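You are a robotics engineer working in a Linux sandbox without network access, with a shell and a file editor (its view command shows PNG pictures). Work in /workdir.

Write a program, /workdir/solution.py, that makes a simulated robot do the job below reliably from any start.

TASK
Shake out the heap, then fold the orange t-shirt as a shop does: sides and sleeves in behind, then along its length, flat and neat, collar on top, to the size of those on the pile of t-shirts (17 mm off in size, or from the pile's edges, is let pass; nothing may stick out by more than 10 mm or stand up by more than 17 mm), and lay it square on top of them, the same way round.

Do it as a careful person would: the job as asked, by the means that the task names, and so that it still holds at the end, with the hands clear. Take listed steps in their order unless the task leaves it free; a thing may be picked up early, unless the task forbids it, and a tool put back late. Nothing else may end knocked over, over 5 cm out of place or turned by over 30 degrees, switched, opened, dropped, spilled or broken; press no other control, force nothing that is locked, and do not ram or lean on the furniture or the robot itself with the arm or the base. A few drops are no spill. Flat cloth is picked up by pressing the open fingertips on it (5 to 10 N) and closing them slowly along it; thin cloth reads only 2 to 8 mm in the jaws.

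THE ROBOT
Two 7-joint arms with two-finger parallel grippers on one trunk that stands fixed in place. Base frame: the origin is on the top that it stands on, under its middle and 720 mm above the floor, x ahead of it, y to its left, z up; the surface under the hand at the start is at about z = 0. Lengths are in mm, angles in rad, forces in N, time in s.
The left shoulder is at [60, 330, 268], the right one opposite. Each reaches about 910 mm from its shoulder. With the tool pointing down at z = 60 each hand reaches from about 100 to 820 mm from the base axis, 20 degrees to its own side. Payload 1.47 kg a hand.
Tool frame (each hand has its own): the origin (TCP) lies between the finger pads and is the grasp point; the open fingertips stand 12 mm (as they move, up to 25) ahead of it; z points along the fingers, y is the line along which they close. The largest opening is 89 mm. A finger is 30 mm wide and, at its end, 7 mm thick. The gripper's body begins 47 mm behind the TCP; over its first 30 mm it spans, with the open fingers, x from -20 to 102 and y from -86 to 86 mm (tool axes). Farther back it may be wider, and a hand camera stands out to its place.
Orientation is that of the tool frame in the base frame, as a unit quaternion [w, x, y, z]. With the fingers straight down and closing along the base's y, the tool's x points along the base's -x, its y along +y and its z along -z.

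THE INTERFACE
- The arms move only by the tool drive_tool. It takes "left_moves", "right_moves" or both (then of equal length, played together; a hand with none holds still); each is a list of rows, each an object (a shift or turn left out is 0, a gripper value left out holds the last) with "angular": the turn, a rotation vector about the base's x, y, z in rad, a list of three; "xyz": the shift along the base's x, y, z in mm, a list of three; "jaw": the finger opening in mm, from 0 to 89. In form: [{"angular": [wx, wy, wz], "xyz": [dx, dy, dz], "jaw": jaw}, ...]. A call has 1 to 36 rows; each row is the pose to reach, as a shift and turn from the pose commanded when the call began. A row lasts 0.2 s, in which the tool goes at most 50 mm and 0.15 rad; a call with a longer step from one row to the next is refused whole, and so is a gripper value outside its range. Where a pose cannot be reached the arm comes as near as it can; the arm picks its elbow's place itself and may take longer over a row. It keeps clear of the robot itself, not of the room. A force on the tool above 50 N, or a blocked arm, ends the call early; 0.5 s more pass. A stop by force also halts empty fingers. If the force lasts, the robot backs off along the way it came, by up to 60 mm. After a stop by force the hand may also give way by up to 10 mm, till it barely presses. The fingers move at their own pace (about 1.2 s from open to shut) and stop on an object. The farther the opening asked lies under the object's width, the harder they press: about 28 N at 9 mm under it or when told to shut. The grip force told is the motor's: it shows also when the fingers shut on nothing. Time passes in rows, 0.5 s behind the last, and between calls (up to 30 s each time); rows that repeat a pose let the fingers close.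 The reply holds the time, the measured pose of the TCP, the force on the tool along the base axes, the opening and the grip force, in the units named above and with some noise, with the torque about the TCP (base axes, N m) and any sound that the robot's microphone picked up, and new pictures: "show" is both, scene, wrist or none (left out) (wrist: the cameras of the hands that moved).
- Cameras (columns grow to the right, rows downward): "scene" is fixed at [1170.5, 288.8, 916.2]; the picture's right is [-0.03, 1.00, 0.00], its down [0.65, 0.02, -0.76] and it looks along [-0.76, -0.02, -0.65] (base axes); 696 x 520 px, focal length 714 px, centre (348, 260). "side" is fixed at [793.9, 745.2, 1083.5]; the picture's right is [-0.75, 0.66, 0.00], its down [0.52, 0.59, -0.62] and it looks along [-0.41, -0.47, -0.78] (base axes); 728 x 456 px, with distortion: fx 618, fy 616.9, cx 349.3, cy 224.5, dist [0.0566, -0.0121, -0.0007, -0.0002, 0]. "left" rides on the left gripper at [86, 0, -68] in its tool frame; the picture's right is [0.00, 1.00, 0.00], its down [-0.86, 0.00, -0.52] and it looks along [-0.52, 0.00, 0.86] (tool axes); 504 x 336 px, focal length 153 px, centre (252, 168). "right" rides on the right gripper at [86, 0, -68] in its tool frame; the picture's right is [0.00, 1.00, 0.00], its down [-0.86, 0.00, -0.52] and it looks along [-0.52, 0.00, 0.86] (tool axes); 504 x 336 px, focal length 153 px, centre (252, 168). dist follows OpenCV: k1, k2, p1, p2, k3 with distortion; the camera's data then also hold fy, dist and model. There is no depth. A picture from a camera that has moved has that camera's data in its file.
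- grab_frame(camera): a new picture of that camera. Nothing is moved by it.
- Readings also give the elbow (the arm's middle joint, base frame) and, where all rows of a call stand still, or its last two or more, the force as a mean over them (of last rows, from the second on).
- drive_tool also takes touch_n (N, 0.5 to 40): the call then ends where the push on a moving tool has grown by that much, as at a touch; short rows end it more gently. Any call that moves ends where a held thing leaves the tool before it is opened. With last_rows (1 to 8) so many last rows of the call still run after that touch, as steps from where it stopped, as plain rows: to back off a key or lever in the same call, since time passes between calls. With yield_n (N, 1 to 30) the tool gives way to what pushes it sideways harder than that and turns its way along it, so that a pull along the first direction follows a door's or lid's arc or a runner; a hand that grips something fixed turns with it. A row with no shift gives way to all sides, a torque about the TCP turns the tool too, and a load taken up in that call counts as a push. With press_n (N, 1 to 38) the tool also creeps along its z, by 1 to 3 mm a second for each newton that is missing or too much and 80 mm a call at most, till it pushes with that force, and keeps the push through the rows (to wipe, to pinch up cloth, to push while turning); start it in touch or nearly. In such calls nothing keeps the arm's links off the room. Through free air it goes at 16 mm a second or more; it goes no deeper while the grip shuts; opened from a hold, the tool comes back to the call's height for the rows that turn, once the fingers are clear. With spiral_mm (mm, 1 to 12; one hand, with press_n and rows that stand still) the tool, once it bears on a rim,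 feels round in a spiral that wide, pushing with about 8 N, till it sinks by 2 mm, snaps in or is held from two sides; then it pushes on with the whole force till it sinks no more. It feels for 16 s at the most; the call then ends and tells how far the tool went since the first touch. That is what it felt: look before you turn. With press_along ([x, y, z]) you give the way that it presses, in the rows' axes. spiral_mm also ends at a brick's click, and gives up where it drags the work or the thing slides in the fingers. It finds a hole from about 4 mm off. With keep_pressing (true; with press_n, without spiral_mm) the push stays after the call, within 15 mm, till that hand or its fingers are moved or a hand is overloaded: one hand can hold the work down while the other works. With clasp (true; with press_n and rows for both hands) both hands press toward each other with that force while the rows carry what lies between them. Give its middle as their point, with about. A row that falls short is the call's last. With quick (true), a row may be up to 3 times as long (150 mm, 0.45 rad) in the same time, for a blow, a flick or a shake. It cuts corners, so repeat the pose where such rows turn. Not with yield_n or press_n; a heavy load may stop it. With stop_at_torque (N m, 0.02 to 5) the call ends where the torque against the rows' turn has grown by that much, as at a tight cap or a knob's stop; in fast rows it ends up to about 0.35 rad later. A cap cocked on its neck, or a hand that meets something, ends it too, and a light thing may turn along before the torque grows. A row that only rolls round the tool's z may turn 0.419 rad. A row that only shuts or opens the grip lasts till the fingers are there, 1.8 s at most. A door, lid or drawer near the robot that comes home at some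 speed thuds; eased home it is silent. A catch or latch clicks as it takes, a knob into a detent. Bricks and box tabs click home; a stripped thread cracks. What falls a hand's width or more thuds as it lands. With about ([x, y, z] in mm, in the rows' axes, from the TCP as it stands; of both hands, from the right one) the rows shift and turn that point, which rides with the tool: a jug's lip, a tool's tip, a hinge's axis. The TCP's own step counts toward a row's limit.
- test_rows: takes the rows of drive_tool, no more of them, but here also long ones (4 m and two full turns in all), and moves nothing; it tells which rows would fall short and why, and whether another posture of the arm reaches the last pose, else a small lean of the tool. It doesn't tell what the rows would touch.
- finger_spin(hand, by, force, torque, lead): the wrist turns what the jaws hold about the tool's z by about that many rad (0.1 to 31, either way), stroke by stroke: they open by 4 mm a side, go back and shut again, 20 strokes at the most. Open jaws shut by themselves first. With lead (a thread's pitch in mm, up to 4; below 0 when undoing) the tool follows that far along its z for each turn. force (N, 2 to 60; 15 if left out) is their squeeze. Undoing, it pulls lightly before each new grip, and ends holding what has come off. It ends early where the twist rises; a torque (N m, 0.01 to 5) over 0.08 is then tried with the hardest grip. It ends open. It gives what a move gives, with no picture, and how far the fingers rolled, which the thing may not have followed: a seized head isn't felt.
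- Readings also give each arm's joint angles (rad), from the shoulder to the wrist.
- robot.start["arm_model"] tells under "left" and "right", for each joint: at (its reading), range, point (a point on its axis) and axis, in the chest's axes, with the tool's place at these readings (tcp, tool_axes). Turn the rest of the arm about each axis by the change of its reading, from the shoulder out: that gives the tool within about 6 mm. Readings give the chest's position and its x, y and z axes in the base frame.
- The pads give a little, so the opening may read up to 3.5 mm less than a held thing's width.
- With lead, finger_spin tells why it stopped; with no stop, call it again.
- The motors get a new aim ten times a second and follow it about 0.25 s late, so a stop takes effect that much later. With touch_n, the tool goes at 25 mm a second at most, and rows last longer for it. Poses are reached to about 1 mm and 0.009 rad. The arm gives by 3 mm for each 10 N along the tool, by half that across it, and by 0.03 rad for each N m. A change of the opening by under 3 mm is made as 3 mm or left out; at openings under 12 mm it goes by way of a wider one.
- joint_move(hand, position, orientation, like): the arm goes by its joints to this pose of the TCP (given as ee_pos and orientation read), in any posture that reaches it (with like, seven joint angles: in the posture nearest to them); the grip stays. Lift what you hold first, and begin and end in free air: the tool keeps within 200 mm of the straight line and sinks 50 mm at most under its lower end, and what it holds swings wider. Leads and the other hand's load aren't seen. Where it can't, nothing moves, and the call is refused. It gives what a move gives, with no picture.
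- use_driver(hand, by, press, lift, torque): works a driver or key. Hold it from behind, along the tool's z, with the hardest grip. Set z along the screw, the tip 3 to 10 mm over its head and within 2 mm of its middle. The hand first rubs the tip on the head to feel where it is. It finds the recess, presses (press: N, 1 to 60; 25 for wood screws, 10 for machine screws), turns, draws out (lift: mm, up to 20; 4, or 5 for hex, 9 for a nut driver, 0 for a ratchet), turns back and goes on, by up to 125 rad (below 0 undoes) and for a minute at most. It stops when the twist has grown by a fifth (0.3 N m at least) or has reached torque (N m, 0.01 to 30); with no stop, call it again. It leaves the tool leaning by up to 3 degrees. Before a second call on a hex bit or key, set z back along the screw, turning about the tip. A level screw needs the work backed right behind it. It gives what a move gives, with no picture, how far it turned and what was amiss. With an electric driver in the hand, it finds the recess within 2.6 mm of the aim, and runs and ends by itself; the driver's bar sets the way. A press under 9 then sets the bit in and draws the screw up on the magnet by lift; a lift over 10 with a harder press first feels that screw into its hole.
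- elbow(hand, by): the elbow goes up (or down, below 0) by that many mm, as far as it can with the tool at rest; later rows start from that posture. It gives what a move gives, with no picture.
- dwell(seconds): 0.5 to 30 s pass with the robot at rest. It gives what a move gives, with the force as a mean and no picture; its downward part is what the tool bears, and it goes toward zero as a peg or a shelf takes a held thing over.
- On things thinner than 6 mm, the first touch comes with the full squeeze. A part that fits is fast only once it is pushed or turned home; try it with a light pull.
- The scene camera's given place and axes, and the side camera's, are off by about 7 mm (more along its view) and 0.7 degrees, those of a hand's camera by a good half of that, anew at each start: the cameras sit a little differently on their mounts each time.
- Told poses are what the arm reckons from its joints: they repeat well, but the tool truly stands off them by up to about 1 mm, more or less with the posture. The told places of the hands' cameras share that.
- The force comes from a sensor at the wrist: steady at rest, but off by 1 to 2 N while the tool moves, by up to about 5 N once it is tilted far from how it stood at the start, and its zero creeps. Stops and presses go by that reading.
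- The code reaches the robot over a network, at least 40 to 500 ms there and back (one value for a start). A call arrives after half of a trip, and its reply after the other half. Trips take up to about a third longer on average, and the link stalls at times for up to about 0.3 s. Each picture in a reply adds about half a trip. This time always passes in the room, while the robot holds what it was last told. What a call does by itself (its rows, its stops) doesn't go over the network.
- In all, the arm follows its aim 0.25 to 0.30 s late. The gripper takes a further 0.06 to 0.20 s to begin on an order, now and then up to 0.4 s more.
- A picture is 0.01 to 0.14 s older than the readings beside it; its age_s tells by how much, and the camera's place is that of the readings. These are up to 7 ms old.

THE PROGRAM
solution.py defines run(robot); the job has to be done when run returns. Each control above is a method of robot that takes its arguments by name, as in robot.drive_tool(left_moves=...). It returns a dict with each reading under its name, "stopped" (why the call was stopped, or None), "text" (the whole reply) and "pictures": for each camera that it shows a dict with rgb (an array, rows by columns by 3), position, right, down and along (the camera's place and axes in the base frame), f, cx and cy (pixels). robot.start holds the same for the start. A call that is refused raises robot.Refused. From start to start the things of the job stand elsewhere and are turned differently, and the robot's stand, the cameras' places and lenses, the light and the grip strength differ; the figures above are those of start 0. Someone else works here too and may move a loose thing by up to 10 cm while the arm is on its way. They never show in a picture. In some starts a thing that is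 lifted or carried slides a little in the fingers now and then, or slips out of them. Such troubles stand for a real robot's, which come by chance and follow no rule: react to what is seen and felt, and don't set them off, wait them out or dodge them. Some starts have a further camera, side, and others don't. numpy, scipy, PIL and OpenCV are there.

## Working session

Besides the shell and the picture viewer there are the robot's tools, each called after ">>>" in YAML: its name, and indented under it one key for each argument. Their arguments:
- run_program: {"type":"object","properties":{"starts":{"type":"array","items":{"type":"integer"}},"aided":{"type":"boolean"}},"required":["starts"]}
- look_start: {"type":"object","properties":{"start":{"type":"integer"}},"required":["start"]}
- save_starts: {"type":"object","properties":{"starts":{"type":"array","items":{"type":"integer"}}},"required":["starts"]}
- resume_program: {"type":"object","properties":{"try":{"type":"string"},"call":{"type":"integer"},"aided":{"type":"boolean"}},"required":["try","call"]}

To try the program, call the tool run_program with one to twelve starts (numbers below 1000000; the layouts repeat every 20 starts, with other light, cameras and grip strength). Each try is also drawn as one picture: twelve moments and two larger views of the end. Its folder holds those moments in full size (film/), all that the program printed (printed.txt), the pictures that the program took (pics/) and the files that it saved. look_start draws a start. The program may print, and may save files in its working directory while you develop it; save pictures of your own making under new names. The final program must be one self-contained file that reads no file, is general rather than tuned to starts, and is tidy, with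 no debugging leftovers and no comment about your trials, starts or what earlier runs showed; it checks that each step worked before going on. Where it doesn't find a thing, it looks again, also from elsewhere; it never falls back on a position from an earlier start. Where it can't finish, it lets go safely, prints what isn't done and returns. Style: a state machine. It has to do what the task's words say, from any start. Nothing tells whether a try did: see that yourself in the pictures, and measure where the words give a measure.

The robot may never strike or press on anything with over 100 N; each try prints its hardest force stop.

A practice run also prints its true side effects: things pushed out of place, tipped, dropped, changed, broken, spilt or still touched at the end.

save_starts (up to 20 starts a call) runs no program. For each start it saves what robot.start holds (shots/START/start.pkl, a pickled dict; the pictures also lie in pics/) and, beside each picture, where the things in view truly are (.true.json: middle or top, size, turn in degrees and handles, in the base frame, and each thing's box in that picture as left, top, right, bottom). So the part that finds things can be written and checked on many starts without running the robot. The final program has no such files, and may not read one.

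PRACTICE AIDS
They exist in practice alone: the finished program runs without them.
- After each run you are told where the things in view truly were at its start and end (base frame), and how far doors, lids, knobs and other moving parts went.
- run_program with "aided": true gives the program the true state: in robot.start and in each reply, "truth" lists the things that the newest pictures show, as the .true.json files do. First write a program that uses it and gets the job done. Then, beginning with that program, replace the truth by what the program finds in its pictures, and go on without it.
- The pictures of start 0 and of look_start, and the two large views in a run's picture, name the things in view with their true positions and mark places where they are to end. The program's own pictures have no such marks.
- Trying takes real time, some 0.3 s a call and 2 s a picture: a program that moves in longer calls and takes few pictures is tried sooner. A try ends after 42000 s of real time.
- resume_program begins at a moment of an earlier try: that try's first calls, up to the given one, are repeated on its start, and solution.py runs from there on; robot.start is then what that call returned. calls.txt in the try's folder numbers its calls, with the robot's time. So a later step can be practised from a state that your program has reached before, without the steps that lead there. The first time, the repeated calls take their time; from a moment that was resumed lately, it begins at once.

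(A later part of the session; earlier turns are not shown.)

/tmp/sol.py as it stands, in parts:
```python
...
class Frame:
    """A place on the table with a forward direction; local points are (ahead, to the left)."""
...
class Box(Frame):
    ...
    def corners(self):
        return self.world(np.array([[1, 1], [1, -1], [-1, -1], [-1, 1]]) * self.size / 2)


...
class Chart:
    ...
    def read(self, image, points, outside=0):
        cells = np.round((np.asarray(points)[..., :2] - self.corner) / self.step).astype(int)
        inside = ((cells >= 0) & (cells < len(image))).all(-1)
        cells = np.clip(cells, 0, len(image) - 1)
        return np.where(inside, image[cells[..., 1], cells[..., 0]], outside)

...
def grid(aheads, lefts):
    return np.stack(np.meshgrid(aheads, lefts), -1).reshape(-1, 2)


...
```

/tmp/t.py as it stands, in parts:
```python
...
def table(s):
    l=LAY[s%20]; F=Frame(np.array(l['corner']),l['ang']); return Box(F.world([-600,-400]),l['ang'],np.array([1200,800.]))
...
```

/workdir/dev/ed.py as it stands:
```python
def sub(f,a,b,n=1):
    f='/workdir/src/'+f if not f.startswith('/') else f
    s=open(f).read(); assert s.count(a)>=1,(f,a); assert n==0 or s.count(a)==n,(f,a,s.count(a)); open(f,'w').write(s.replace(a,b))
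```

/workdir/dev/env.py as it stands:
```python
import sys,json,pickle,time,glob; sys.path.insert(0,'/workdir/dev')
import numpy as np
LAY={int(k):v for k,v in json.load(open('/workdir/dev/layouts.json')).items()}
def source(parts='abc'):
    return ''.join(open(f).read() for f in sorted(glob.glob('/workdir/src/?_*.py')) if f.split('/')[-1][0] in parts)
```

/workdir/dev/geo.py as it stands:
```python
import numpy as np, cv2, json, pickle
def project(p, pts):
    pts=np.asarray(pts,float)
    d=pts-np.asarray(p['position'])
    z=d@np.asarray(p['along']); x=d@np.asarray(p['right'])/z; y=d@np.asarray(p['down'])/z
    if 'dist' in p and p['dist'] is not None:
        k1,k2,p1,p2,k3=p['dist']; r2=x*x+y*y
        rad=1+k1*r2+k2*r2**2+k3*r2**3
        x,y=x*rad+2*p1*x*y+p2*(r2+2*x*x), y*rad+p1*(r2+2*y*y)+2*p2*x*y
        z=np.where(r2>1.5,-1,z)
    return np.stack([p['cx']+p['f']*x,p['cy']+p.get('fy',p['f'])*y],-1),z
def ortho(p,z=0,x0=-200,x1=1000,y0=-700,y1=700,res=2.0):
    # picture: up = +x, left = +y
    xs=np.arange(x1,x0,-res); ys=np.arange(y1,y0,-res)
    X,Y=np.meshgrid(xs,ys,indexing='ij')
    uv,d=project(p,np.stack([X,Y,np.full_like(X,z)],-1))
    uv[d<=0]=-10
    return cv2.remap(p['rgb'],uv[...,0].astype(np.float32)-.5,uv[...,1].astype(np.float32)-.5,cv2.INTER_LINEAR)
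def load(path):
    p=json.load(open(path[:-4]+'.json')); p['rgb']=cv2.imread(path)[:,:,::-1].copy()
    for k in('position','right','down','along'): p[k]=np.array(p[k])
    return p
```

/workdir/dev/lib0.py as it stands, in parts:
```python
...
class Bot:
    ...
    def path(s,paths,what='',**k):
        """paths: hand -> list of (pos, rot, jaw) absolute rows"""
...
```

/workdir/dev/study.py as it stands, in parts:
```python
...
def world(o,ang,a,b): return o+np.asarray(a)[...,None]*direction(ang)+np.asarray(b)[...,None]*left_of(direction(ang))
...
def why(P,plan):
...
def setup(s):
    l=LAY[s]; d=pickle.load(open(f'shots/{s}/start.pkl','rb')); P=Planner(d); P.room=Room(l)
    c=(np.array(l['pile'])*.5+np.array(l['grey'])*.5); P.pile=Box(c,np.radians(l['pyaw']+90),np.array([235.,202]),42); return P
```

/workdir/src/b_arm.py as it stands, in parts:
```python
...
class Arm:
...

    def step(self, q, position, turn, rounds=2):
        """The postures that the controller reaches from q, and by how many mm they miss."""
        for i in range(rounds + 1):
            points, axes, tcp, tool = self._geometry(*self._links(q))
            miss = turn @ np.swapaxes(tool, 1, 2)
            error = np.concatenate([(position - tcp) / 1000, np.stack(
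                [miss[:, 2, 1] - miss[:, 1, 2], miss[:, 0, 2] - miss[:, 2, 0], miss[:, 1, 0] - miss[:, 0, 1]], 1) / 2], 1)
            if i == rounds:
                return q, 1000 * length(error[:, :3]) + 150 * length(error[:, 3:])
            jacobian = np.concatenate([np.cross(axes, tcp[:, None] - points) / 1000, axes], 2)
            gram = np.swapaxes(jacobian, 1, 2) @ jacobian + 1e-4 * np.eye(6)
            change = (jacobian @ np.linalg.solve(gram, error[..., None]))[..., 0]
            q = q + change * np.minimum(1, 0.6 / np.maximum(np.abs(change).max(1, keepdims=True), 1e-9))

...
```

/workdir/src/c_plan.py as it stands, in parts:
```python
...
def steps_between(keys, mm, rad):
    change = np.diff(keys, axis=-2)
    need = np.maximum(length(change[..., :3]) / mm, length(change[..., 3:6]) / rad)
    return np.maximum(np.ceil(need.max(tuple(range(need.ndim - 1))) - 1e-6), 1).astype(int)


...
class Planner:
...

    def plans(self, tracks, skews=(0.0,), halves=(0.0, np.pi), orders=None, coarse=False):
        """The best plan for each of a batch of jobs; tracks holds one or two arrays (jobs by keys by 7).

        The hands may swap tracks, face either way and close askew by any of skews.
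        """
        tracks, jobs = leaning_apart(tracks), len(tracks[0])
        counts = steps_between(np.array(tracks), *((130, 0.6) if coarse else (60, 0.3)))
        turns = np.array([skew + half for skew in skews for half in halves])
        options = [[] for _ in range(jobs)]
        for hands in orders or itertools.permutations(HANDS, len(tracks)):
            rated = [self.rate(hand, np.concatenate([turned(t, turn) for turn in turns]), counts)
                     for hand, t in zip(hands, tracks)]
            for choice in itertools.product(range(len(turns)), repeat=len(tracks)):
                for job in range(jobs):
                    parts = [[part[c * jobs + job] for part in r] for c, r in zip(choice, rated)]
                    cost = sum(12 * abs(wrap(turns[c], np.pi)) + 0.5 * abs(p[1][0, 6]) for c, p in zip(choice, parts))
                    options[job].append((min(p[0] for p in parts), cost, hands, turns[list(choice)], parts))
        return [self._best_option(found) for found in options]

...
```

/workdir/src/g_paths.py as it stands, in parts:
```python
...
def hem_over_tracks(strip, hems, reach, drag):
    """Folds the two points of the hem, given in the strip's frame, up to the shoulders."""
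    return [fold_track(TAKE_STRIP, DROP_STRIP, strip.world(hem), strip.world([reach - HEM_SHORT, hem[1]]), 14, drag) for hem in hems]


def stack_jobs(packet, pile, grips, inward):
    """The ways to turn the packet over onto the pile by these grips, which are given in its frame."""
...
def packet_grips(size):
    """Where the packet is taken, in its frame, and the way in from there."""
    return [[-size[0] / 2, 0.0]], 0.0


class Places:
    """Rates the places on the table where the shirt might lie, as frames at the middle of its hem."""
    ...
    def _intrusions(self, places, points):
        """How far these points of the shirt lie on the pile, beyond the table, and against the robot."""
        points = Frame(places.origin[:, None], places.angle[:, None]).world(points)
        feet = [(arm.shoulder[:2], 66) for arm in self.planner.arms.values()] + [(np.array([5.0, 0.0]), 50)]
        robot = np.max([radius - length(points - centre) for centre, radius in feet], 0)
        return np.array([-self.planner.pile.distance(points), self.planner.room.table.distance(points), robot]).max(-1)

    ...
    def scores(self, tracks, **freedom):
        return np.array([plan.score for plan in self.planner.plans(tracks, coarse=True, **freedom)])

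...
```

```bash
cd /workdir; export OMP_NUM_THREADS=1 OPENBLAS_NUM_THREADS=1; cat > /tmp/u.py <<'EOF'
import sys; sys.path.insert(0,'dev')
exec(open('dev/study.py').read()); R0=Room; exec(source('defg')); Room=R0
PL={1:(535,20,162),5:(520,30,162),14:(503,-39,144),13:(464,-43,126),2:(320,220,270),0:(225,175,270)}
for s in map(int,sys.argv[1:]):
    P=setup(s); l=LAY[s]; P.room.table=Box(P.room.F.world([-600,-400]),l['ang'],np.array([1200,800.])); pl=Places(P)
    print(s,'pile',np.round(P.pile.origin),round(np.degrees(P.pile.angle)),'table',np.round(P.room.table.corners()).tolist())
    F=Frame(np.array([PL[s][:2]],float),np.radians([PL[s][2]])); size=np.array([228.,183])
    for D in DRAGS:
        hems=[[0.,71],[0.,-71]]
        tr=hem_over_tracks(F,hems,440,D)
        packet = Box(F.world([440 - D - size[0] / 2, 0]), F.angle, size)
        beside = grid(np.array([0, 80, 160]) - D, [-FOLDED_WIDTH / 2, FOLDED_WIDTH / 2])
        print(s,D,'half',pl.scores(tr).round(),pl.scores(tr,skews=SKEWS).round(),'stack',[pl.scores(j).round() for j in stack_jobs(packet,P.pile,*packet_grips(size))],'intr',pl._intrusions(F,beside).round().ravel())
        print('     ',why(P,P.plans(tr,skews=SKEWS)[0])[:400])
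EOF
python3 /tmp/u.py 1 14 13 2 0
```

```text
1 pile [ 275. -136.] 33 table [[725.0, -1.0], [153.0, -561.0], [-686.0, 297.0], [-114.0, 857.0]]
1 0.0 half [-234.] [-230.] stack [array([-32.]), array([-183.]), array([-682.])] intr [ -14.  -40. -300.]
      -5 ['r3', 'l3'] r3 post -5@16/20 p[106,80,48.0] q[0.8,0.3,0.9,2.4,-1,0.9,1.2] ; arms 0@18/20
1 70.0 half [-206.] [-206.] stack [array([13.]), array([-183.]), array([-777.])] intr [ -58.   -8. -368.]
      -4 ['r3', 'l3'] arms 9@20/21
1 140.0 half [-194.] [-190.] stack [array([13.]), array([-183.]), array([-850.])] intr [-102.   25. -437.]
      -4 ['r3', 'l3'] 
1 200.0 half [-176.] [-175.] stack [array([13.]), array([-183.]), array([-890.])] intr [-140.   72. -480.]
      -5 ['r3', 'l3'] r3 pile -5@17/23 p[313,11,44.0] q[0.8,0.2,0.2,2.5,-1.2,0.4,0.9]
14 pile [ 231. -160.] 51 table [[650.0, 0.0], [81.0, -562.0], [-762.0, 292.0], [-193.0, 854.0]]
14 0.0 half [-109.] [-109.] stack [array([-43.]), array([-266.]), array([-773.])] intr [ -48.  -42. -265.]
      -29 ['r3', 'l3'] l3 room -29@16/20 p[220,265,51.0] q[0.3,-0.2,-0.1,2.9,0.2,1,1.0] ; arms -6@16/20
14 70.0 half [-47.] [-47.] stack [array([-37.]), array([-266.]), array([-802.])] intr [ -52.    8. -326.]
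      -5 ['r3', 'l3'] l3 room -5@18/21 p[270,226,93.0] q[0.3,-0.5,-0,2.9,0.3,0.9,1.0]
14 140.0 half [-66.] [-66.] stack [array([-32.]), array([-266.]), array([-847.])] intr [ -59.   78. -372.]
      14 ['r3', 'l3'] 
14 200.0 half [-324.] [-317.] stack [array([-30.]), array([-266.]), array([-893.])] intr [ -98.  137. -398.]
      -9 ['r3', 'l3'] 
13 pile [ 274. -256.] 3 table [[664.0, -465.0], [-136.0, -462.0], [-132.0, 738.0], [668.0, 735.0]]
13 0.0 half [-248.] [-248.] stack [array([-51.]), array([-382.]), array([-1721.])] intr [ -52. -128. -243.]
      -76 ['l0', 'r3'] arms -76@16/20
13 70.0 half [-180.] [-180.] stack [array([-51.]), array([-355.]), array([-2301.])] intr [ -44.  -86. -283.]
      -53 ['r3', 'l3'] arms -53@17/21
13 140.0 half [-50.] [-50.] stack [array([-46.]), array([-323.]), array([-423.])] intr [ -39.  -45. -332.]
      7 ['r3', 'l3'] arms 7@18/22
13 200.0 half [-127.] [-127.] stack [array([-41.]), array([-290.]), array([-440.])] intr [ -33.  -10. -340.]
      11 ['r3', 'l3'] 
2 pile [667.  21.] 92 table [[819.0, 416.0], [810.0, -384.0], [-390.0, -371.0], [-381.0, 429.0]]
2 0.0 half [-61.] [-57.] stack [array([12.]), array([-365.]), array([-588.])] intr [-151. -200. -135.]
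      11 ['r0', 'l3'] 
2 70.0 half [-67.] [-67.] stack [array([12.]), array([-332.]), array([-607.])] intr [-151. -130. -107.]
      18 ['l0', 'r3'] 
2 140.0 half [-129.] [-129.] stack [array([-30.]), array([-306.]), array([-571.])] intr [-164.  -60. -105.]
      -4 ['l0', 'r0'] l0 room 2@8/22 p[396,332,59.0] q[0.2,0,-0.2,2.5,0,0.8,-0.0] ; arms 4@18/22
2 200.0 half [-201.] [-198.] stack [array([-48.]), array([-290.]), array([-661.])] intr [-196.   -0. -103.]
      -30 ['l0', 'r2'] l0 room -6@8/23 p[396,343,58.0] q[0.1,0,-0.2,2.5,0,0.8,-0.1] ; r2 room -30@9/23 p[243,387,66.0] q[1.4,1,-0.1,1.1,-0.2,0.8,-1.2]
0 pile [440. -10.] 88 table [[607.0, 417.0], [615.0, -383.0], [-585.0, -394.0], [-593.0, 406.0]]
0 0.0 half [-193.] [-193.] stack [array([-172.]), array([-707.]), array([-888.])] intr [ -23. -237.  -79.]
      -57 ['l0', 'r0'] arms -57@15/20
0 70.0 half [-61.] [-61.] stack [array([-178.]), array([-670.]), array([-645.])] intr [ -26. -167.  -46.]
      -12 ['l0', 'r0'] arms -12@17/21
0 140.0 half [-146.] [-146.] stack [array([-181.]), array([-636.]), array([-458.])] intr [-52. -97.  -9.]
      -42 ['l0', 'r3'] arms -42@8/22
0 200.0 half [-196.] [-183.] stack [array([-179.]), array([-607.]), array([-842.])] intr [-108.  -37.  -15.]
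      -58 ['l0', 'r3'] l0 pile 5@19/23 p[301,-52,48.0] q[0.8,0.6,0.3,1.8,-0.2,1.3,1.2] ; r3 post 1@17/23 p[151,-25,45.0] q[1.4,-0.2,-0.2,2.9,-0.4,0.2,-1.6] ; arms -58@9/23
```

```bash
cd /workdir; ls runs/006_start1 runs/006_start1/film | head -40; ls; cat dev/layouts.py | head -30; ls *.png dev/*.png /tmp/*.png 2>/dev/null | head -40
```

```text
runs/006_start1:
calls.txt
film
film.png
log.jsonl
pics
printed.txt
solution.py

runs/006_start1/film:
00_0s.png
01_7s.png
02_7s.png
03_7s.png
04_14s.png
05_20s.png
06_20s.png
07_26s.png
08_26s.png
09_31s.png
10_31s.png
11_34s.png
__pycache__
dev
mock
pics
runs
shots
solution.py
src
start0
view
import sys; sys.path.insert(0,'dev')
from geo import *; import glob
from scipy.optimize import minimize
res=4.
xs=np.arange(1000,-200,-res); ys=np.arange(700,-700,-res); X,Y=np.meshgrid(xs,ys,indexing='ij')
out={}
for s in range(20):
    d=pickle.load(open(f'shots/{s}/start.pkl','rb')); G=np.zeros(X.shape); F=np.zeros(X.shape)
    for c,p in d['pictures'].items():
        o=ortho(p,0,res=res).astype(float); r,g,b=o[...,0],o[...,1],o[...,2]
        w=2 if c in('left','right') else 1
        G+=w*((g>r*1.12)&(g>b*1.02)&(g>25)); F+=w*((r>g*1.15)&(r>25))
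    th={t['name']:t for f in glob.glob(f'shots/{s}/pics/*.true.json') for t in json.load(open(f))['things']}
    h=th['orange t-shirt']['centre']
    F[np.hypot(X-h[0],Y-h[1])<150]=0
    S=G-F; best=None
    def cost(v):
        c,sn=np.cos(v[2]),np.sin(v[2]); u=(X-v[0])*c+(Y-v[1])*sn; w=-(X-v[0])*sn+(Y-v[1])*c
        m=np.clip(np.minimum(np.minimum(-u,-w),w+800)/8+.5,0,1)
        return -(m*S).sum()
    a0={0:0,3:0,2:0,7:0,13:-np.pi/2}.get(s,-np.pi/4); c,sn=np.cos(a0),np.sin(a0)
    v0=[h[0]+c*170-sn*110,h[1]+sn*170+c*110,a0]
    r=minimize(cost,v0,method='Nelder-Mead',options=dict(initial_simplex=np.array(v0)+np.vstack([np.zeros(3),np.diag([30,30,.05])]),xatol=.01,fatol=1))
    y=th['folded yellow t-shirt']; g=th['folded grey t-shirt']
    out[s]=dict(corner=np.round(r.x[:2]).tolist(),ang=round(float(r.x[2]),4),pile=y['centre'][:2],pyaw=y['yaw'],grey=g['centre'][:2],gyaw=g['yaw'],heap=h[:2],own=th['orange t-shirt']['own_corners'],neck=th['orange t-shirt']['neck'])
    v=r.x; c,sn=np.cos(v[2]),np.sin(v[2]); T=lambda p:(round((p[0]-v[0])*c+(p[1]-v[1])*sn),round(-(p[0]-v[0])*sn+(p[1]-v[1])*c))
    print(s,out[s]['corner'],round(np.degrees(v[2]),1),'pile',T(y['centre']),round(y['yaw']-np.degrees(v[2])),'heap',T(h),'L',T((60,330)),'R',T((60,-330)),'post',T((0,0)),[(k[:10],T(t['centre'])) for k,t in th.items() if 'towel' in k or 'stamp' in k])
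json.dump(out,open('dev/layouts.json','w'))
```

```bash
cd /workdir; export OMP_NUM_THREADS=1 OPENBLAS_NUM_THREADS=1; cat dev/ed.py; python3 - <<'EOF'
import sys; sys.path.insert(0,'dev')
from ed import sub
sub('src/c_plan.py',"halves=(0.0, np.pi), orders=None, coarse=False):","halves=(0.0, np.pi), orders=None):")
sub('src/c_plan.py',"counts = steps_between(np.array(tracks), *((130, 0.6) if coarse else (60, 0.3)))","counts = steps_between(np.array(tracks), 75, 0.33)")
sub('src/g_paths.py',"self.planner.plans(tracks, coarse=True, **freedom)","self.planner.plans(tracks, **freedom)")
sub('src/b_arm.py',"def step(self, q, position, turn, rounds=2):","def step(self, q, position, turn, rounds=3):")
EOF
(python3 /tmp/q.py 1 14 13 0 > /tmp/q1.txt &  python3 /tmp/q.py 5 4 2 10 > /tmp/q2.txt; wait); cut -c1-330 /tmp/q1.txt /tmp/q2.txt
```

```text
def sub(f,a,b,n=1):
    f='/workdir/src/'+f if not f.startswith('/') else f
    s=open(f).read(); assert s.count(a)>=1,(f,a); assert n==0 or s.count(a)==n,(f,a,s.count(a)); open(f,'w').write(s.replace(a,b))
1 shake [485. 171.] 228 left_far False 20 ['l3', 'r3']  [3.1 3.1]
   down spread [578. -84.] 144 13 ['l0', 'r3'] 
     cost 213.0
     fold [526.  16.] 156 213 [-58, -80, -112, -176] lay 10.0
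     fold [578. -84.] 144 213 [-53, -91, -333, -323] lay 10.0
     fold [495.  74.] 168 237 [-177, -206, -214, -215] lay -23.0
   time 11 36
14 shake [481. 100.] 222 left_far False 37 ['l3', 'r3']  [3.1 3.1]
   down spread [533. -54.] 144 32 ['l0', 'r3'] 
     cost 292.0
     fold [503. -84.] 144 276 [-69, -177, -230, -315] lay -6.0
     fold [533. -54.] 144 292 [-91, -65, -119, -351] lay 10.0
     fold [162. 159.] 324 334 [-121, -153, -215, -301] lay -12.0
   time 8 30
13 shake [520. 255.] 180 left_far False 38 ['l0', 'r3']  [0.  3.1]
   down spread [446. 365.] 258 -1 ['l0', 'r3'] l0 post -1@24/41 p[214,-56,446.0] q[-0.8,-0.9,0.9,1.5,0.8,2.1,0.3]
     cost 278.0
     fold [534. 112.] 162 162 [-102, -64, -269, -310] lay 24.0
     fold [200.  46.] 348 170 [-253, -220, -122, -213] lay 43.0
     fold [206.  -6.] 66 183 [-44, -59, -115, -152] lay -26.0
   time 7 34
0 shake [415. 375.] 270 left_far True 13 ['l0', 'r3']  [0.  3.1]
   up spread [ 220. -205.] 90 1 ['l0', 'r0'] arms 1@10/41
     cost 271.0
     fold [ 220. -205.] 90 271 [-164, -119, -191, -219] lay 10.0
     fold [ 265. -205.] 90 288 [-128, -106, -120, -130] lay 10.0
     fold [155. -26.] 60 298 [-100, -102, -105, -107] lay -51.0
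   time 13 25
5 shake [371. 148.] 216 left_far False 1 ['l0', 'r3'] l0 post 1@33/37 p[13,124,87.0] q[1.3,-0.6,0.6,2.9,0.3,1,2.1] [0.  3.1]
   down spread [ 638. -144.] 144 33 ['l0', 'r3'] 
     cost 276.0
     fold [  91. -238.] 54 229 [-65, -178, -231, -255] lay -57.0
     fold [136. -43.] 54 268 [-212, -172, -141, -147] lay -47.0
     fold [ 638. -144.] 144 276 [-166, -314, -251, -243] lay 10.0
   time 10 38
4 shake [466. 190.] 222 left_far False 32 ['l3', 'r3']  [3.1 3.1]
   down spread [526.   1.] 156 7 ['l0', 'r3'] r3 post 7@23/40 p[49,61,446.0] q[0.8,-0.3,0.6,1.6,0.2,1.7,0.3]
     cost 230.0
     fold [496.  31.] 156 208 [-67, -67, -113, -150] lay -4.0
     fold [526.   1.] 156 230 [-95, -149, -195, -219] lay 21.0
     fold [533.  -9.] 144 256 [-150, -71, -99, -364] lay 58.0
   time 9 27
2 shake [ 300. -195.] 30 left_far True 12 ['l0', 'r0']  [ 0.  -0.7]
   down spread [ 147. -249.] 36 -21 ['l3', 'r3'] arms -21@41/43
     cost 105.0
     fold [ 147. -249.] 36 105 [-74, -90, -249, -304] lay 37.0
     fold [347. 104.] 288 189 [-35, -34, -44, -133] lay -50.0
     fold [101. 128.] 342 189 [-142, -144, -207, -196] lay -58.0
   time 5 35
10 shake [413. 226.] 234 left_far False 20 ['l3', 'r3']  [3.1 3.1]
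   down spread [561. -35.] 150 22 ['l0', 'r3'] 
     cost 182.0
     fold [561. -35.] 150 182 [-53, -81, -128, -303] lay 10.0
     fold [496.  31.] 156 186 [-68, -62, -88, -121] lay -4.0
     fold [495.  74.] 168 228 [-178, -207, -213, -215] lay -23.0
   time 13 26Traceback (most recent call last):
  File "<stdin>", line 3, in <module>
  File "/workdir/dev/ed.py", line 3, in sub
    s=open(f).read(); assert s.count(a)>=1,(f,a); assert n==0 or s.count(a)==n,(f,a,s.count(a)); open(f,'w').write(s.replace(a,b))
      ~~~~^^^
FileNotFoundError: [Errno 2] No such file or directory: '/workdir/src/src/c_plan.py'
```

View /workdir/runs/006_start1/film.png

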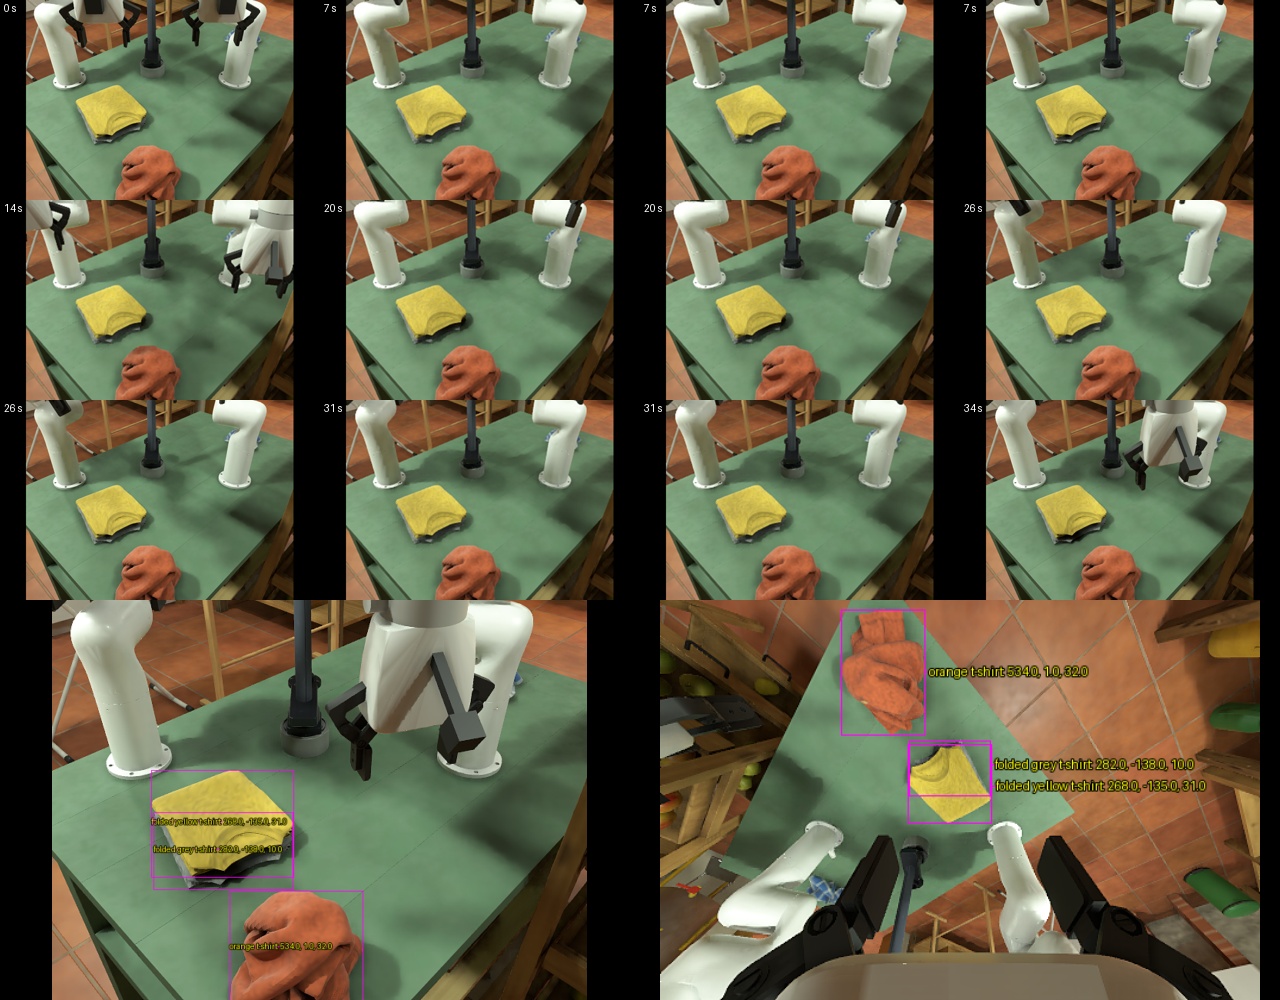

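```bash
cd /workdir; export OMP_NUM_THREADS=1 OPENBLAS_NUM_THREADS=1; python3 - <<'EOF'
import sys; sys.path.insert(0,'dev')
from ed import sub
sub('c_plan.py',"halves=(0.0, np.pi), orders=None, coarse=False):","halves=(0.0, np.pi), orders=None):")
sub('c_plan.py',"counts = steps_between(np.array(tracks), *((130, 0.6) if coarse else (60, 0.3)))","counts = steps_between(np.array(tracks), 75, 0.33)")
sub('g_paths.py',"self.planner.plans(tracks, coarse=True, **freedom)","self.planner.plans(tracks, **freedom)")
sub('b_arm.py',"def step(self, q, position, turn, rounds=2):","def step(self, q, position, turn, rounds=3):")
EOF
(python3 /tmp/q.py 1 14 13 0 > /tmp/q1.txt &  python3 /tmp/q.py 5 4 2 10 > /tmp/q2.txt; wait); cut -c1-330 /tmp/q1.txt /tmp/q2.txt
```

```text
1 shake [485. 171.] 228 left_far False 20 ['l3', 'r3']  [3.1 3.1]
   down spread [578. -84.] 144 13 ['l0', 'r3'] 
     cost 34.0
     fold [510.  59.] 168 24 [-115, -39, -15, -24] lay -17.0
     fold [495.  74.] 168 33 [-129, -39, -13, -23] lay -23.0
     fold [578. -84.] 144 34 [7, -7, -83, -101] lay 10.0
   time 11 78
14 shake [481. 100.] 222 left_far False 37 ['l3', 'r3']  [3.1 3.1]
   down spread [518. -99.] 144 10 ['l0', 'r3'] r3 post 10@19/33 p[64,59,446.0] q[0.4,-0.4,0.8,1.6,0.3,1.8,0.3]
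     cost 64.0
     fold [503. -84.] 144 54 [5, -8, -31, -101] lay 10.0
     fold [518. -99.] 144 64 [6, -15, -37, -108] lay 10.0
     fold [504.  -8.] 162 66 [-175, -56, -24, -88] lay -28.0
   time 13 76
13 shake [220. 105.] 0 left_far False 30 ['l0', 'r3']  [0.  3.1]
   up spread [392. 309.] 276 -9 ['l3', 'r0'] arms -9@29/35
     cost -7.0
     fold [206.  -6.] 66 -18 [2, 1, -17, -60] lay -26.0
     fold [435. -26.] 120 -16 [-290, -220, -75, 0] lay 7.0
     fold [206.  84.] 66 -8 [-27, -2, -42, -245] lay -32.0
   time 25 161
0 shake [415. 375.] 270 left_far True 17 ['l0', 'r3']  [0.  3.1]
   up spread [604. 233.] 186 1 ['l0', 'r0'] arms 1@9/34
     cost 58.0
     fold [604. 233.] 186 58 [-43, -21, -42, -112] lay 9.0
     fold [243. 204.] 264 131 [-83, -55, -104, -104] lay 10.0
     fold [151. -28.] 54 140 [-115, -124, -127, -125] lay -45.0
   time 30 156
5 shake [371. 148.] 216 left_far False 1 ['l0', 'r3'] l0 post 1@27/30 p[13,124,87.0] q[1.3,-0.6,0.6,2.9,0.3,1,2.1] [0.  3.1]
   down spread [589.   7.] 174 33 ['l0', 'r3'] 
     cost 52.0
     fold [589.   7.] 174 52 [-119, -79, -55, -36] lay 10.0
     fold [545.  45.] 180 62 [-172, -139, -89, -61] lay -18.0
     fold [555.  29.] 168 74 [-215, -33, -16, -26] lay -0.0
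   time 11 76
4 shake [466. 190.] 222 left_far False 32 ['l3', 'r3']  [3.1 3.1]
   down spread [518. -24.] 144 27 ['l0', 'r3'] 
     cost 172.0
     fold [495.  74.] 168 92 [-129, -41, -112, -82] lay -23.0
     fold [496.  31.] 156 110 [-23, 1, -26, -92] lay -4.0
     fold [474.  67.] 162 111 [-74, 3, -11, -80] lay -24.0
   time 11 83
2 shake [ 300. -195.] 30 left_far True 12 ['l0', 'r0']  [ 0.  -0.7]
   down spread [ 347. -129.] 84 4 ['l3', 'r3'] l3 room 4@22/34 p[247,244,354.0] q[0.7,-0.9,-0.1,2.3,-0.1,1.7,0.5]
     cost -8.0
     fold [332. 159.] 276 -16 [-22, -2, 9, -5] lay -5.0
     fold [408.  89.] 252 -10 [-159, -80, 2, -4] lay 7.0
     fold [ 347. -129.] 84 -8 [9, 1, -1, -34] lay 32.0
   time 27 157
10 shake [413. 226.] 234 left_far False 20 ['l3', 'r3']  [3.1 3.1]
   down spread [591. -80.] 150 22 ['l0', 'r3'] 
     cost 1.0
     fold [591. -80.] 150 1 [8, -11, -34, -102] lay 10.0
     fold [510.  44.] 168 9 [-150, -53, -12, -21] lay -22.0
     fold [495.  74.] 168 19 [-129, -38, -13, -22] lay -23.0
   time 31 183
```

```bash
cd /workdir; sed -n 1,223p dev/mock.py
```

```text
"""Rough local stand-in for the robot: pinv arms, single-sheet PBD cloth, flat-shaded pictures."""
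import sys,os; sys.path.insert(0,'/workdir/dev')
from env import *
exec(source('abc'))
from scipy.spatial import cKDTree
from geo import project
H=10.6; TH=6.5
def shirt_mesh():
    A,B=np.meshgrid(np.arange(0,42)*H,np.arange(-23,24)*H,indexing='ij'); b=abs(B)
    top=440-np.where(b<50,10*(1-(b/50)**2),(b-50)*.45)
    inside=(A<=top+3)&((b<160)|((A>285-(b-160)*.35)&(b<240-(440-A-80).clip(0)*.35)))
    idx=-np.ones(A.shape,int); idx[inside]=np.arange(inside.sum()); uv=np.stack([A[inside],B[inside]],1)
    def pairs(di,dj):
        I,J=np.nonzero(inside); ok=(I+di<A.shape[0])&(J+dj<A.shape[1])&(J+dj>=0); I,J=I[ok],J[ok]; ok=inside[I+di,J+dj]; I,J=I[ok],J[ok]
        par=((I//di) if di else (J//dj))%2
        return [(idx[I,J][par==k],idx[I+di,J+dj][par==k]) for k in(0,1)]
    cons=[(a,b_,k) for d,k in(((1,0),1),((0,1),1),((1,1),.6),((1,-1),.6),((2,0),.02),((0,2),.02)) for a,b_ in pairs(*d)]
    q=np.stack([idx[:-1,:-1],idx[1:,:-1],idx[1:,1:],idx[:-1,1:]],-1).reshape(-1,4)
    return uv,cons,q[(q>=0).all(1)]
class Cloth:
    def __init__(s,world):
        s.w=world; s.uv,c,s.quads=shirt_mesh(); s.cons=[(a,b,k*.5,length(s.uv[a]-s.uv[b])) for a,b,k in c]
        s.x=at_height(s.uv,2.); s.v=np.zeros_like(s.x); s.grips={}; s.calm=0; s.n=0; s.tension={}
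    def ground(s,x):
        g=np.where(s.w.table.distance(x)<0,0.,-720.); return np.where(s.w.pile.distance(x)<0,42.,g)
    def step(s,dt,tips):
        if s.calm>60 and not s.grips: return
        x0=s.x; x=x0+(s.v*(1-2.5*dt)+[0,0,-9810*dt])*dt
        if s.n%5==0:
            p=cKDTree(x).query_pairs(TH+7,output_type='ndarray'); s.pairs=p[length(s.uv[p[:,0]]-s.uv[p[:,1]])>H*1.6]
            s.g=s.ground(x0)
        s.n+=1
        for h,(ids,off,dist,c0) in s.grips.items():
            d=x-tips[h]; r=length(d); m=r>dist+2; x[m]-=d[m]*((r[m]-dist[m]-2)/r[m])[:,None]; x[ids]=tips[h]+off
        for a,b,k,l in s.cons:
            d=x[b]-x[a]; r=np.sqrt(np.einsum('ij,ij->i',d,d))+1e-6; d*=(k*(1-l/r))[:,None]; x[a]+=d; x[b]-=d
        a,b=s.pairs.T; d=x[b]-x[a]; low=(np.maximum(x[a,2],x[b,2])-s.g[a]<32)
        dz=d[:,2]; dxy=np.hypot(d[:,0],d[:,1]); r=np.hypot(dxy,dz)+1e-6
        sg=np.sign((x0[b,2]-x0[a,2]))
        pen=np.where(low,np.where(dxy<8,4.5-dz*sg,0),TH+1.5-r); m=pen>0
        if m.any():
            a,b,d,pen,low,sg,r=a[m],b[m],d[m],pen[m],low[m],sg[m],r[m]; n=np.where(low[:,None],sg[:,None]*UP,d/r[:,None]); pen=np.minimum(pen,1.)
            rel=(x[b]-x0[b])-(x[a]-x0[a]); rel-=n*(rel*n).sum(1)[:,None]; rel*=np.minimum(1,.6*pen/(length(rel)+1e-9))[:,None]
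            c=(n*pen[:,None]-rel)*.5; cnt=np.maximum(np.bincount(a,minlength=len(x))+np.bincount(b,minlength=len(x)),1)
            for k in range(3): x[:,k]+=(np.bincount(b,c[:,k],len(x))-np.bincount(a,c[:,k],len(x)))/cnt
        pen=s.g+2-x[:,2]; m=(pen>0)&(pen<12); t=x[m,:2]-x0[m,:2]; x[m,:2]-=t*np.minimum(1,.9*pen[m]/(length(t)+1e-9))[:,None]; x[m,2]+=np.minimum(pen[m],1.5)
        m=pen>=12; x[m,:2]=x0[m,:2]; m&=s.g>1; x[m,2]=np.maximum(x[m,2],2)
        if s.n%2==0:
            for c,r in(((60,330),55),((60,-330),55),((0,0),45)):
                d=x[:,:2]-c; q=length(d); m=(q<r)&(x[:,2]<(300 if r>50 else 90)); x[m,:2]=c+d[m]*(r/q[m])[:,None]
        for h,(ids,off,dist,c0) in s.grips.items(): x[ids]=tips[h]+off
        s.v=np.clip((x-x0)/dt,-3000,3000); s.x=x; s.calm=s.calm+(1 if np.percentile(abs(s.v),98)<25 else .3) if not s.grips else 0
    def grip(s,h,tip,R,opening):
        loc=(s.x-tip)@R; m=(abs(loc[:,0])<15)&(abs(loc[:,1])<max(opening/2-4,10))&(abs(s.x[:,2]-tip[2])<28)
        if not m.any(): return 0
        ids=np.flatnonzero(m); D=length(s.uv[ids][:,None]-s.uv[ids][None]); keep=[]
        for i in np.argsort(length(loc[ids,:2])):
            if all(D[i,k]>35 for k in keep): keep.append(i)
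        ids=ids[keep]; off=(s.x[ids]-tip)*[1,1,0]+(s.x[ids,2:]-s.x[ids,2].min())*UP*.5
        s.grips[h]=(ids,off,(length(s.uv[:,None]-s.uv[ids][None])+length(off)).min(1),tip); s.calm=0
        return 3.2*len(ids)
    def slack(s,tips):
        if len(s.grips)<2: return 99
        a,b=(s.grips[h][0] for h in HANDS); return length(s.uv[a][:,None]-s.uv[b][None]).min()+12-length(tips['left']-tips['right'])
class Refused(Exception): pass
class World:
    def __init__(s,l):
        s.F=Frame(np.array(l['corner']),l['ang']); s.table=Box(s.F.world([-600,-400]),l['ang'],np.array([1200,800.]))
        s.rack=Box(s.F.world([-531-300,357]),l['ang'],np.array([600,700.]),291); s.pile=Box(np.array(l['pile'],float),np.radians(l['pyaw']+90),np.array([216,178.]),42)
class Robot:
    Refused=Refused
    def __init__(s,n,out,state='heap',slip=0.):
        s.rng=np.random.default_rng(n); l=LAY[n%20]; s.w=World(l); s.out=out; os.makedirs(out+'/pics',exist_ok=True); s.slip=slip
        for f in glob.glob(out+'/pics/*'): os.remove(f)
        d=pickle.load(open(f'/workdir/shots/{n%20}/start.pkl','rb')); s.P=Planner(d); s.arms=s.P.arms; s.fixed={c:d['pictures'][c] for c in('scene','side') if c in d['pictures']}
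        s.q={h:np.array(d[h+'_joint angles']) for h in HANDS}; s.cmd={h:s.fk(h) for h in HANDS}; s.jaw={h:89. for h in HANDS}; s.aim=dict(s.jaw); s.held={h:0 for h in HANDS}; s.open0=dict(s.jaw)
        s.mount={h:s.rng.normal(size=6)*[2.3,2.3,2.3,.005,.005,.005] for h in HANDS}; s.t=0; s.active=0; s.n=0; s.worst=(99,''); s.cloth=Cloth(s.w); s.cast=s.rng.uniform(.93,1.07,3)
        s.heap(l,state); s.start={**s.reply(None),'arm_model':d['arm_model'],'chest position':d['chest position'],'chest axes':d['chest axes']}
        s.start['pictures']={c:s.render(c) for c in list(HANDS)+list(s.fixed)}
    def heap(s,l,state):
        c=s.cloth; own=np.array(l['own'],float)[:,:2]; ax=own[2]-own[3]; F=Frame((own[2]+own[3])/2,heading(ax)-np.pi/2)
        f='/workdir/dev/heap_%s.npy'%state
        if not os.path.exists(f):
            w=c.w; c.w=World(dict(corner=[600,400],ang=0,pile=[-500,0],pyaw=0)); rng=np.random.default_rng(1)
            a,b=c.uv.T; a0=340; k=np.clip((abs(b)-150)/60,0,1)
            ph=b/34.; bb=b*.33+np.sign(b)*np.clip(abs(b)-170,0,99)*.35; aa=(a-a0)
            tri=lambda t,p:abs((t/p-.25)%1-.5)*p-p/4
            c.x=np.stack([300+tri(aa+20,200)*.95,bb,25+20*np.sin(ph*2.6)*(1-k)+(440-a)*.12*(1-k)],1) if state=='heap' else np.stack([300+tri(a,330)*.9+15*np.sin(b/30),tri(b+a*.4,380)*.9,20+a*.15+(b+240)*.1],1)
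            for i in range(500): c.calm=0; c.step(.003,{}); c.v*=.9
            np.save(f,c.x-[300,0,0]); c.w=w
        x=np.load(f); c.x=at_height(F.world(x[:,:2]*[1,1]),x[:,2]); c.v*=0; c.calm=99
    def fk(s,h): p,R=s.arms[h].pose(s.q[h][None]); return p[0],R[0]
    def tip(s,h):
        p,R=s.fk(h); return p+R[:,2]*(25-13*(s.jaw[h]/89)**2)
    def support(s,h):
        t=s.tip(h); R=s.fk(h)[1]; low=t[2]-abs(R[2,0])*15-abs(R[2,1])*s.jaw[h]/2; x=s.cloth.x; loc=(x-t)@R
        m=(abs(loc[:,0])<17)&(abs(abs(loc[:,1])-s.jaw[h]/2)<9)&(x[:,2]<70); g=float(s.cloth.ground(t[None])[0])
        return max(0,g+(min(3.5*m.sum()/4,14) if m.any() and not s.held[h] else 0)-low)*2.2
    def force(s,h):
        f=np.array([0,0,s.support(h)]); tips={k:s.tip(k) for k in HANDS}; sl=s.cloth.slack(tips)
        if sl<0: f=f+unit(tips[other_hand(h)]-tips[h])*-sl*.35
        return f
    def reply(s,stopped):
        r={'stopped':stopped,'text':'','t':round(s.t,1),'pictures':{},'truth':s.truth()}
        for h in HANDS:
            p,R=s.fk(h); x,y,z,w=Rotation.from_matrix(R).as_quat(); f=s.force(h)
            r.update({h+'_ee_pos':np.round(p+UP*f[2]/2.2,1).tolist(),h+'_orientation':[w,x,y,z],h+'_width':round(s.jaw[h],1),h+'_wrist_force':np.round(f+s.rng.normal(size=3)*.25,1).tolist(),h+'_joint angles':np.round(s.q[h],3).tolist()})
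        return r
    def truth(s):
        c=s.cloth; g=lambda a,b:np.round(c.x[np.argmin(length(c.uv-[a,b]))]).tolist()
        return [dict(name='orange t-shirt',centre=np.round(c.x.mean(0)).tolist(),own_corners=[g(0,-159),g(0,159),g(360,240),g(360,-240)],neck=g(430,0),top_z=round(c.x[:,2].max()),lies_open=0,corners=[])]
    def check(s):
        B={h:s.arms[h].balls(s.q[h]) for h in HANDS}; G=[(float(ball_gap(B['left'],s.arms['left'].radii,B['right'],s.arms['right'].radii)),'arms')]
        for h in HANDS:
            A=s.arms[h]; m=A.ball_link>=2; c,r=B[h][m],A.radii[m]
            G+=[(float(np.maximum(s.w.rack.distance(c)-r,c[:,2]-r-291).min()),h+' rack'),(float(ball_gap(c,r,*s.P.post)),h+' post'),(float(A.self_gap(B[h])),h+' self'),(float(np.maximum(s.w.pile.distance(c)-r,c[:,2]-r-42)[:-2].min()),h+' pile')]
        g=min(G)
        if g[0]<s.worst[0]: s.worst=(round(g[0]),g[1],s.n)
    def run_for(s,T,before):
        now={h:s.tip(h) for h in HANDS}; n=max(1,int(T/.003)); s.t+=T
        if s.cloth.grips or s.cloth.calm<=60: s.active+=T
        for i in range(n): s.cloth.step(.003,{h:before[h]+(now[h]-before[h])*(i+1)/n for h in HANDS})
    def fingers(s,T):
        left=None
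        for h in HANDS:
            if s.aim[h]>=s.jaw[h]: s.open0[h]=s.aim[h]
            s.jaw[h]=max(s.jaw[h]+np.clip(s.aim[h]-s.jaw[h],-75*T,75*T),s.held[h] if s.aim[h]<12 else 0)
            if s.held[h] and s.aim[h]>20 and s.jaw[h]>18: s.held[h]=0; s.cloth.grips.pop(h); s.open0[h]=s.jaw[h]
            if not s.held[h] and s.aim[h]<12 and s.jaw[h]<18 and s.open0[h]>20:
                if s.support(h)>2 or s.tip(h)[2]>80: s.held[h]=s.cloth.grip(h,s.tip(h),s.fk(h)[1],s.open0[h])
                s.open0[h]=0; s.jaw[h]=max(s.jaw[h],s.held[h])
            if s.held[h] and (s.rng.random()<s.slip*T or s.cloth.slack({k:s.tip(k) for k in HANDS})<-40): s.held[h]=0; s.cloth.grips.pop(h); s.jaw[h]=0; left=h
        return left
    def drive_tool(s,left_moves=None,right_moves=None,touch_n=None,press_n=None,press_along=None,quick=False,show=None):
        rows={h:m for h,m in(('left',left_moves),('right',right_moves)) if m}; n=len(next(iter(rows.values()))); json.dumps(rows)
        if not 1<=n<=36 or any(len(m)!=n for m in rows.values()): raise Refused('rows')
        k=3 if quick else 1; path={}
        for h,m in rows.items():
            P=np.array([[0,0,0]]+[r.get('xyz',[0,0,0]) for r in m],float); W=Rotation.from_rotvec([[0,0,0]]+[r.get('angular',[0,0,0]) for r in m])
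            if length(np.diff(P,axis=0)).max()>50*k+1e-6 or (W[1:]*W[:-1].inv()).magnitude().max()>.15*k: print('MOCK: step too long'); raise Refused('step too long')
            path[h]=(P+s.cmd[h][0],W.as_matrix()@s.cmd[h][1])
        s.n+=1; stopped=None; f0={h:s.force(h) for h in rows}; creep={h:0 for h in rows}
        for i in range(n):
            T=.2; step=max(length(P[i+1]-P[i]) for P,_ in path.values())
            for h,m in rows.items():
                if 'jaw' in m[i]: s.aim[h]=m[i]['jaw']
            if touch_n: T=max(T,step/25)
            if step<1e-3: T=max([T]+[abs(s.aim[h]-s.jaw[h])/75 for h in rows])
            sub=int(np.ceil(T/.1))
            for j in range(sub):
                before={h:s.tip(h) for h in HANDS}; a=(j+1)/sub
                for h,(P,R) in path.items():
                    if press_n: creep[h]+=np.clip((press_n-s.support(h))*.25,-3,2.5)
                    s.cmd[h]=(P[i]+(P[i+1]-P[i])*a-UP*creep[h],rotation_matrices(rotation_vectors(R[i+1]@R[i].T)*a)@R[i])
                    q,miss=s.arms[h].step(s.q[h][None],s.cmd[h][0][None],s.cmd[h][1][None],3); lim=s.arms[h].limits
                    if miss[0]>5 or (q[0]<lim[:,0]).any() or (q[0]>lim[:,1]).any(): s.worst=min(s.worst,(-1,h+' limit/reach',s.n))
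                    s.q[h]=q[0]
                s.check(); lost=s.fingers(T/sub); s.run_for(T/sub,before)
                if lost: stopped=f'stopped in row {i+1} ({lost} hand): the held thing left the tool'
                for h in rows:
                    if touch_n and length(s.force(h)-f0[h])>touch_n: stopped=f'stopped in row {i+1} ({h} hand): the force on the tool changed by as much as was asked'
                    if length(s.force(h))>50: stopped='the force on the tool passed its limit'; print('MOCK: force stop',s.n)
                if stopped: break
            if stopped: break
        s.fingers(.5); s.run_for(.5,{h:s.tip(h) for h in HANDS}); s.t+=.3
        return s.reply(stopped)
    def joint_move(s,hand,position,orientation,like):
        s.n+=1; q0=s.q[hand]; q1=np.array(like); P=s.arms[hand].pose(np.linspace(q0,q1,15))[0]; d=unit(P[-1]-P[0]); e=P-P[0]
        if length(e-np.clip(e@d,0,length(e[-1]))[:,None]*d).max()>200: raise Refused('too far from the line')
        for q in np.linspace(q0,q1,15)[1:]:
            before={h:s.tip(h) for h in HANDS}; s.q[hand]=q; s.check(); s.run_for(.14,before)
            if not s.held[hand] and length(s.cloth.x-s.tip(hand)).min()<15: s.worst=min(s.worst,(-1,'sweeps cloth',s.n))
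        s.cmd[hand]=s.fk(hand); return s.reply(None)
    def dwell(s,seconds): s.n+=1; s.run_for(seconds,{h:s.tip(h) for h in HANDS}); return s.reply(None)
    def grab_frame(s,camera):
        s.n+=1; s.t+=.3; return {'stopped':None,'text':'','pictures':{camera:s.render(camera)},'truth':s.truth()}
    def render(s,cam):
        if cam in HANDS:
            p,R=s.fk(cam); ax=np.array([[0,1,0],[-.857,0,-.515],[-.515,0,.857]])@R.T; told=dict(position=p+R@[86,0,-68],right=ax[0],down=ax[1],along=ax[2],f=153.,cx=252.,cy=168.)
            e=s.mount[cam]; a2=Rotation.from_rotvec(e[3:]).as_matrix()@ax; c=dict(told,position=told['position']+e[:3]@ax,right=a2[0],down=a2[1],along=a2[2]); w,h=504,336
        else: told=c={k:(np.array(v) if k in('position','right','down','along') else v) for k,v in s.fixed[cam].items() if k in('position','right','down','along','f','cx','cy')}; h,w=s.fixed[cam]['rgb'].shape[:2]
        S=2; yy,xx=(np.mgrid[:h*S,:w*S].astype('f')+.5)/S; o=np.array(c['position']); d=(c['along']+((xx-c['cx'])/c['f'])[...,None]*c['right']+((yy-c['cy'])/c['f'])[...,None]*c['down']).astype('f')
        im=np.empty(d.shape,np.uint8); im[:]=(195,122,82); dz=np.minimum(d[...,2:],-1e-3)
        items=[]
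        def poly(P,col,draw=True):
            P=np.concatenate([np.linspace(a,b,12) for a,b in zip(P,np.roll(P,-1,0))]); uv,z=project(c,P)
            if (z>30).sum()>2: cv2.fillPoly(im,[(np.clip(uv[z>30],-9e3,9e3)*S*8-4).astype(np.int32)],col,shift=3)
        K=s.w.rack.corners()
        for i in range(4): poly(np.array([[*K[i],-720],[*K[i-1],-720],[*K[i-1],0],[*K[i],0]]),(120,92,50))
        im[(s.w.table.distance(o[:2]-d[...,:2]*o[2]/dz)<0)&(d[...,2]<0)]=(112,150,118)
        for i in range(4): poly(np.array([[*K[i],0],[*K[i-1],0],[*K[i-1],291],[*K[i],291]]),(120,92,50))
        poly(at_height(K,291),(200,160,95))
        out=np.array([[-108,-84],[-108,84],[86,89],[108,50],[100,25],[98,0],[100,-25],[108,-50],[86,-89.]])
        for z,col,sh in((5,(120,120,122),4),(18,(120,120,122),4),(26,(200,180,70),0),(36,(215,195,75),0)): poly(at_height(s.w.pile.world(out+[sh,-sh]),z),col)
        x=s.cloth.x; Q=s.cloth.quads; uv,z=project(c,x); n=unit(np.cross(x[Q[:,2]]-x[Q[:,0]],x[Q[:,3]]-x[Q[:,1]])); mid=x[Q].mean(1); front=(n*(o-mid)).sum(1)>0
        r=length(s.cloth.uv[Q].mean(1)-[285,0]); col=np.where((front&(r<42))[:,None],[250,232,150],[205,103,66])*(.6+.4*abs(n[:,2:]))
        ok=(z[Q]>25).all(1)&~((mid[:,2]<-8)&(s.w.table.distance(o[:2]+(mid[:,:2]-o[:2])*(o[2]/(o[2]-mid[:,2]))[:,None])<0)); pts=(np.clip(uv[Q],-9e3,9e3)*S*8-4).astype(np.int32)
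        items=[(mid[i,2],0,pts[i],col[i].tolist()) for i in np.flatnonzero(ok)]
        for hd in HANDS:
            A=s.arms[hd]; p,R=s.fk(hd); B=[(b,r,(235,235,238)) for b,r,l in zip(A.balls(s.q[hd]),A.radii,A.ball_link) if l<(6 if hd==cam else 7)]
            if hd!=cam: B+=[(p+R@[0,0,-90],50,(235,235,238))]
            B+=[(p+R@[a,g*(s.jaw[hd]/2+5),zz],6,(35,33,32)) for g in(1,-1) for a in(-9,0,9) for zz in np.arange(-50,20-13*(s.jaw[hd]/89)**2,7)]
            for b,r,k in B:
                u,zz=project(c,b)
                if zz>r*1.3 and abs(u).max()<3000: items.append((b[2],1,(tuple((u*S).astype(int).tolist()),int(S*r*c['f']/zz)),k))
        for b,r in POST_BALLS:
            u,zz=project(c,np.array(b,float))
            if zz>r*1.5 and abs(u).max()<3000: items.append((b[2],1,(tuple((u*S).astype(int).tolist()),int(S*r*.9*c['f']/zz)),(70,72,80)))
        for _,kind,g,k in sorted(items,key=lambda t:t[0]):
            if kind: cv2.circle(im,g[0],g[1],k,-1)
            else: cv2.fillConvexPoly(im,g,k,shift=3)
        im=cv2.GaussianBlur(cv2.resize(im,(w,h),interpolation=cv2.INTER_AREA).astype('f'),(0,0),.6)*s.cast+s.rng.normal(size=(h,w,3))*2.5; im=im.clip(0,255).astype('u1')
        told={k:(v.tolist() if hasattr(v,'tolist') else v) for k,v in told.items()}; f=f'{s.out}/pics/{s.n:03d}_{cam}'; cv2.imwrite(f+'.png',im[:,:,::-1]); json.dump(told,open(f+'.json','w'))
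        return dict(told,rgb=im)
if __name__=='__main__':
    import traceback
    prog=open(sys.argv[1]).read(); opts=dict(a.split('=') for a in sys.argv[2:] if '=' in a)
    for n in [int(a) for a in sys.argv[2:] if '=' not in a]:
        out=f'/workdir/mock/m_start{n}'; r=Robot(n,out,opts.get('state','heap'),float(opts.get('slip',0))); os.chdir(out); g={'__name__':'solution'}; t=time.time(); print('=== start',n,flush=True)
        import types; m=types.ModuleType('solution'); sys.modules['solution']=m
        try: exec(compile(prog,'solution.py','exec'),m.__dict__); m.run(r)
        except Exception: traceback.print_exc()
        loc=r.w.pile.local(r.cloth.x); print(f'=== {n}: t={r.t:.0f} active={r.active:.0f} real={time.time()-t:.0f} worst={r.worst} on pile: {np.round(loc.min(0))} {np.round(loc.max(0))} neck {np.round(r.w.pile.local(r.truth()[0]["neck"]))}',flush=True)
```

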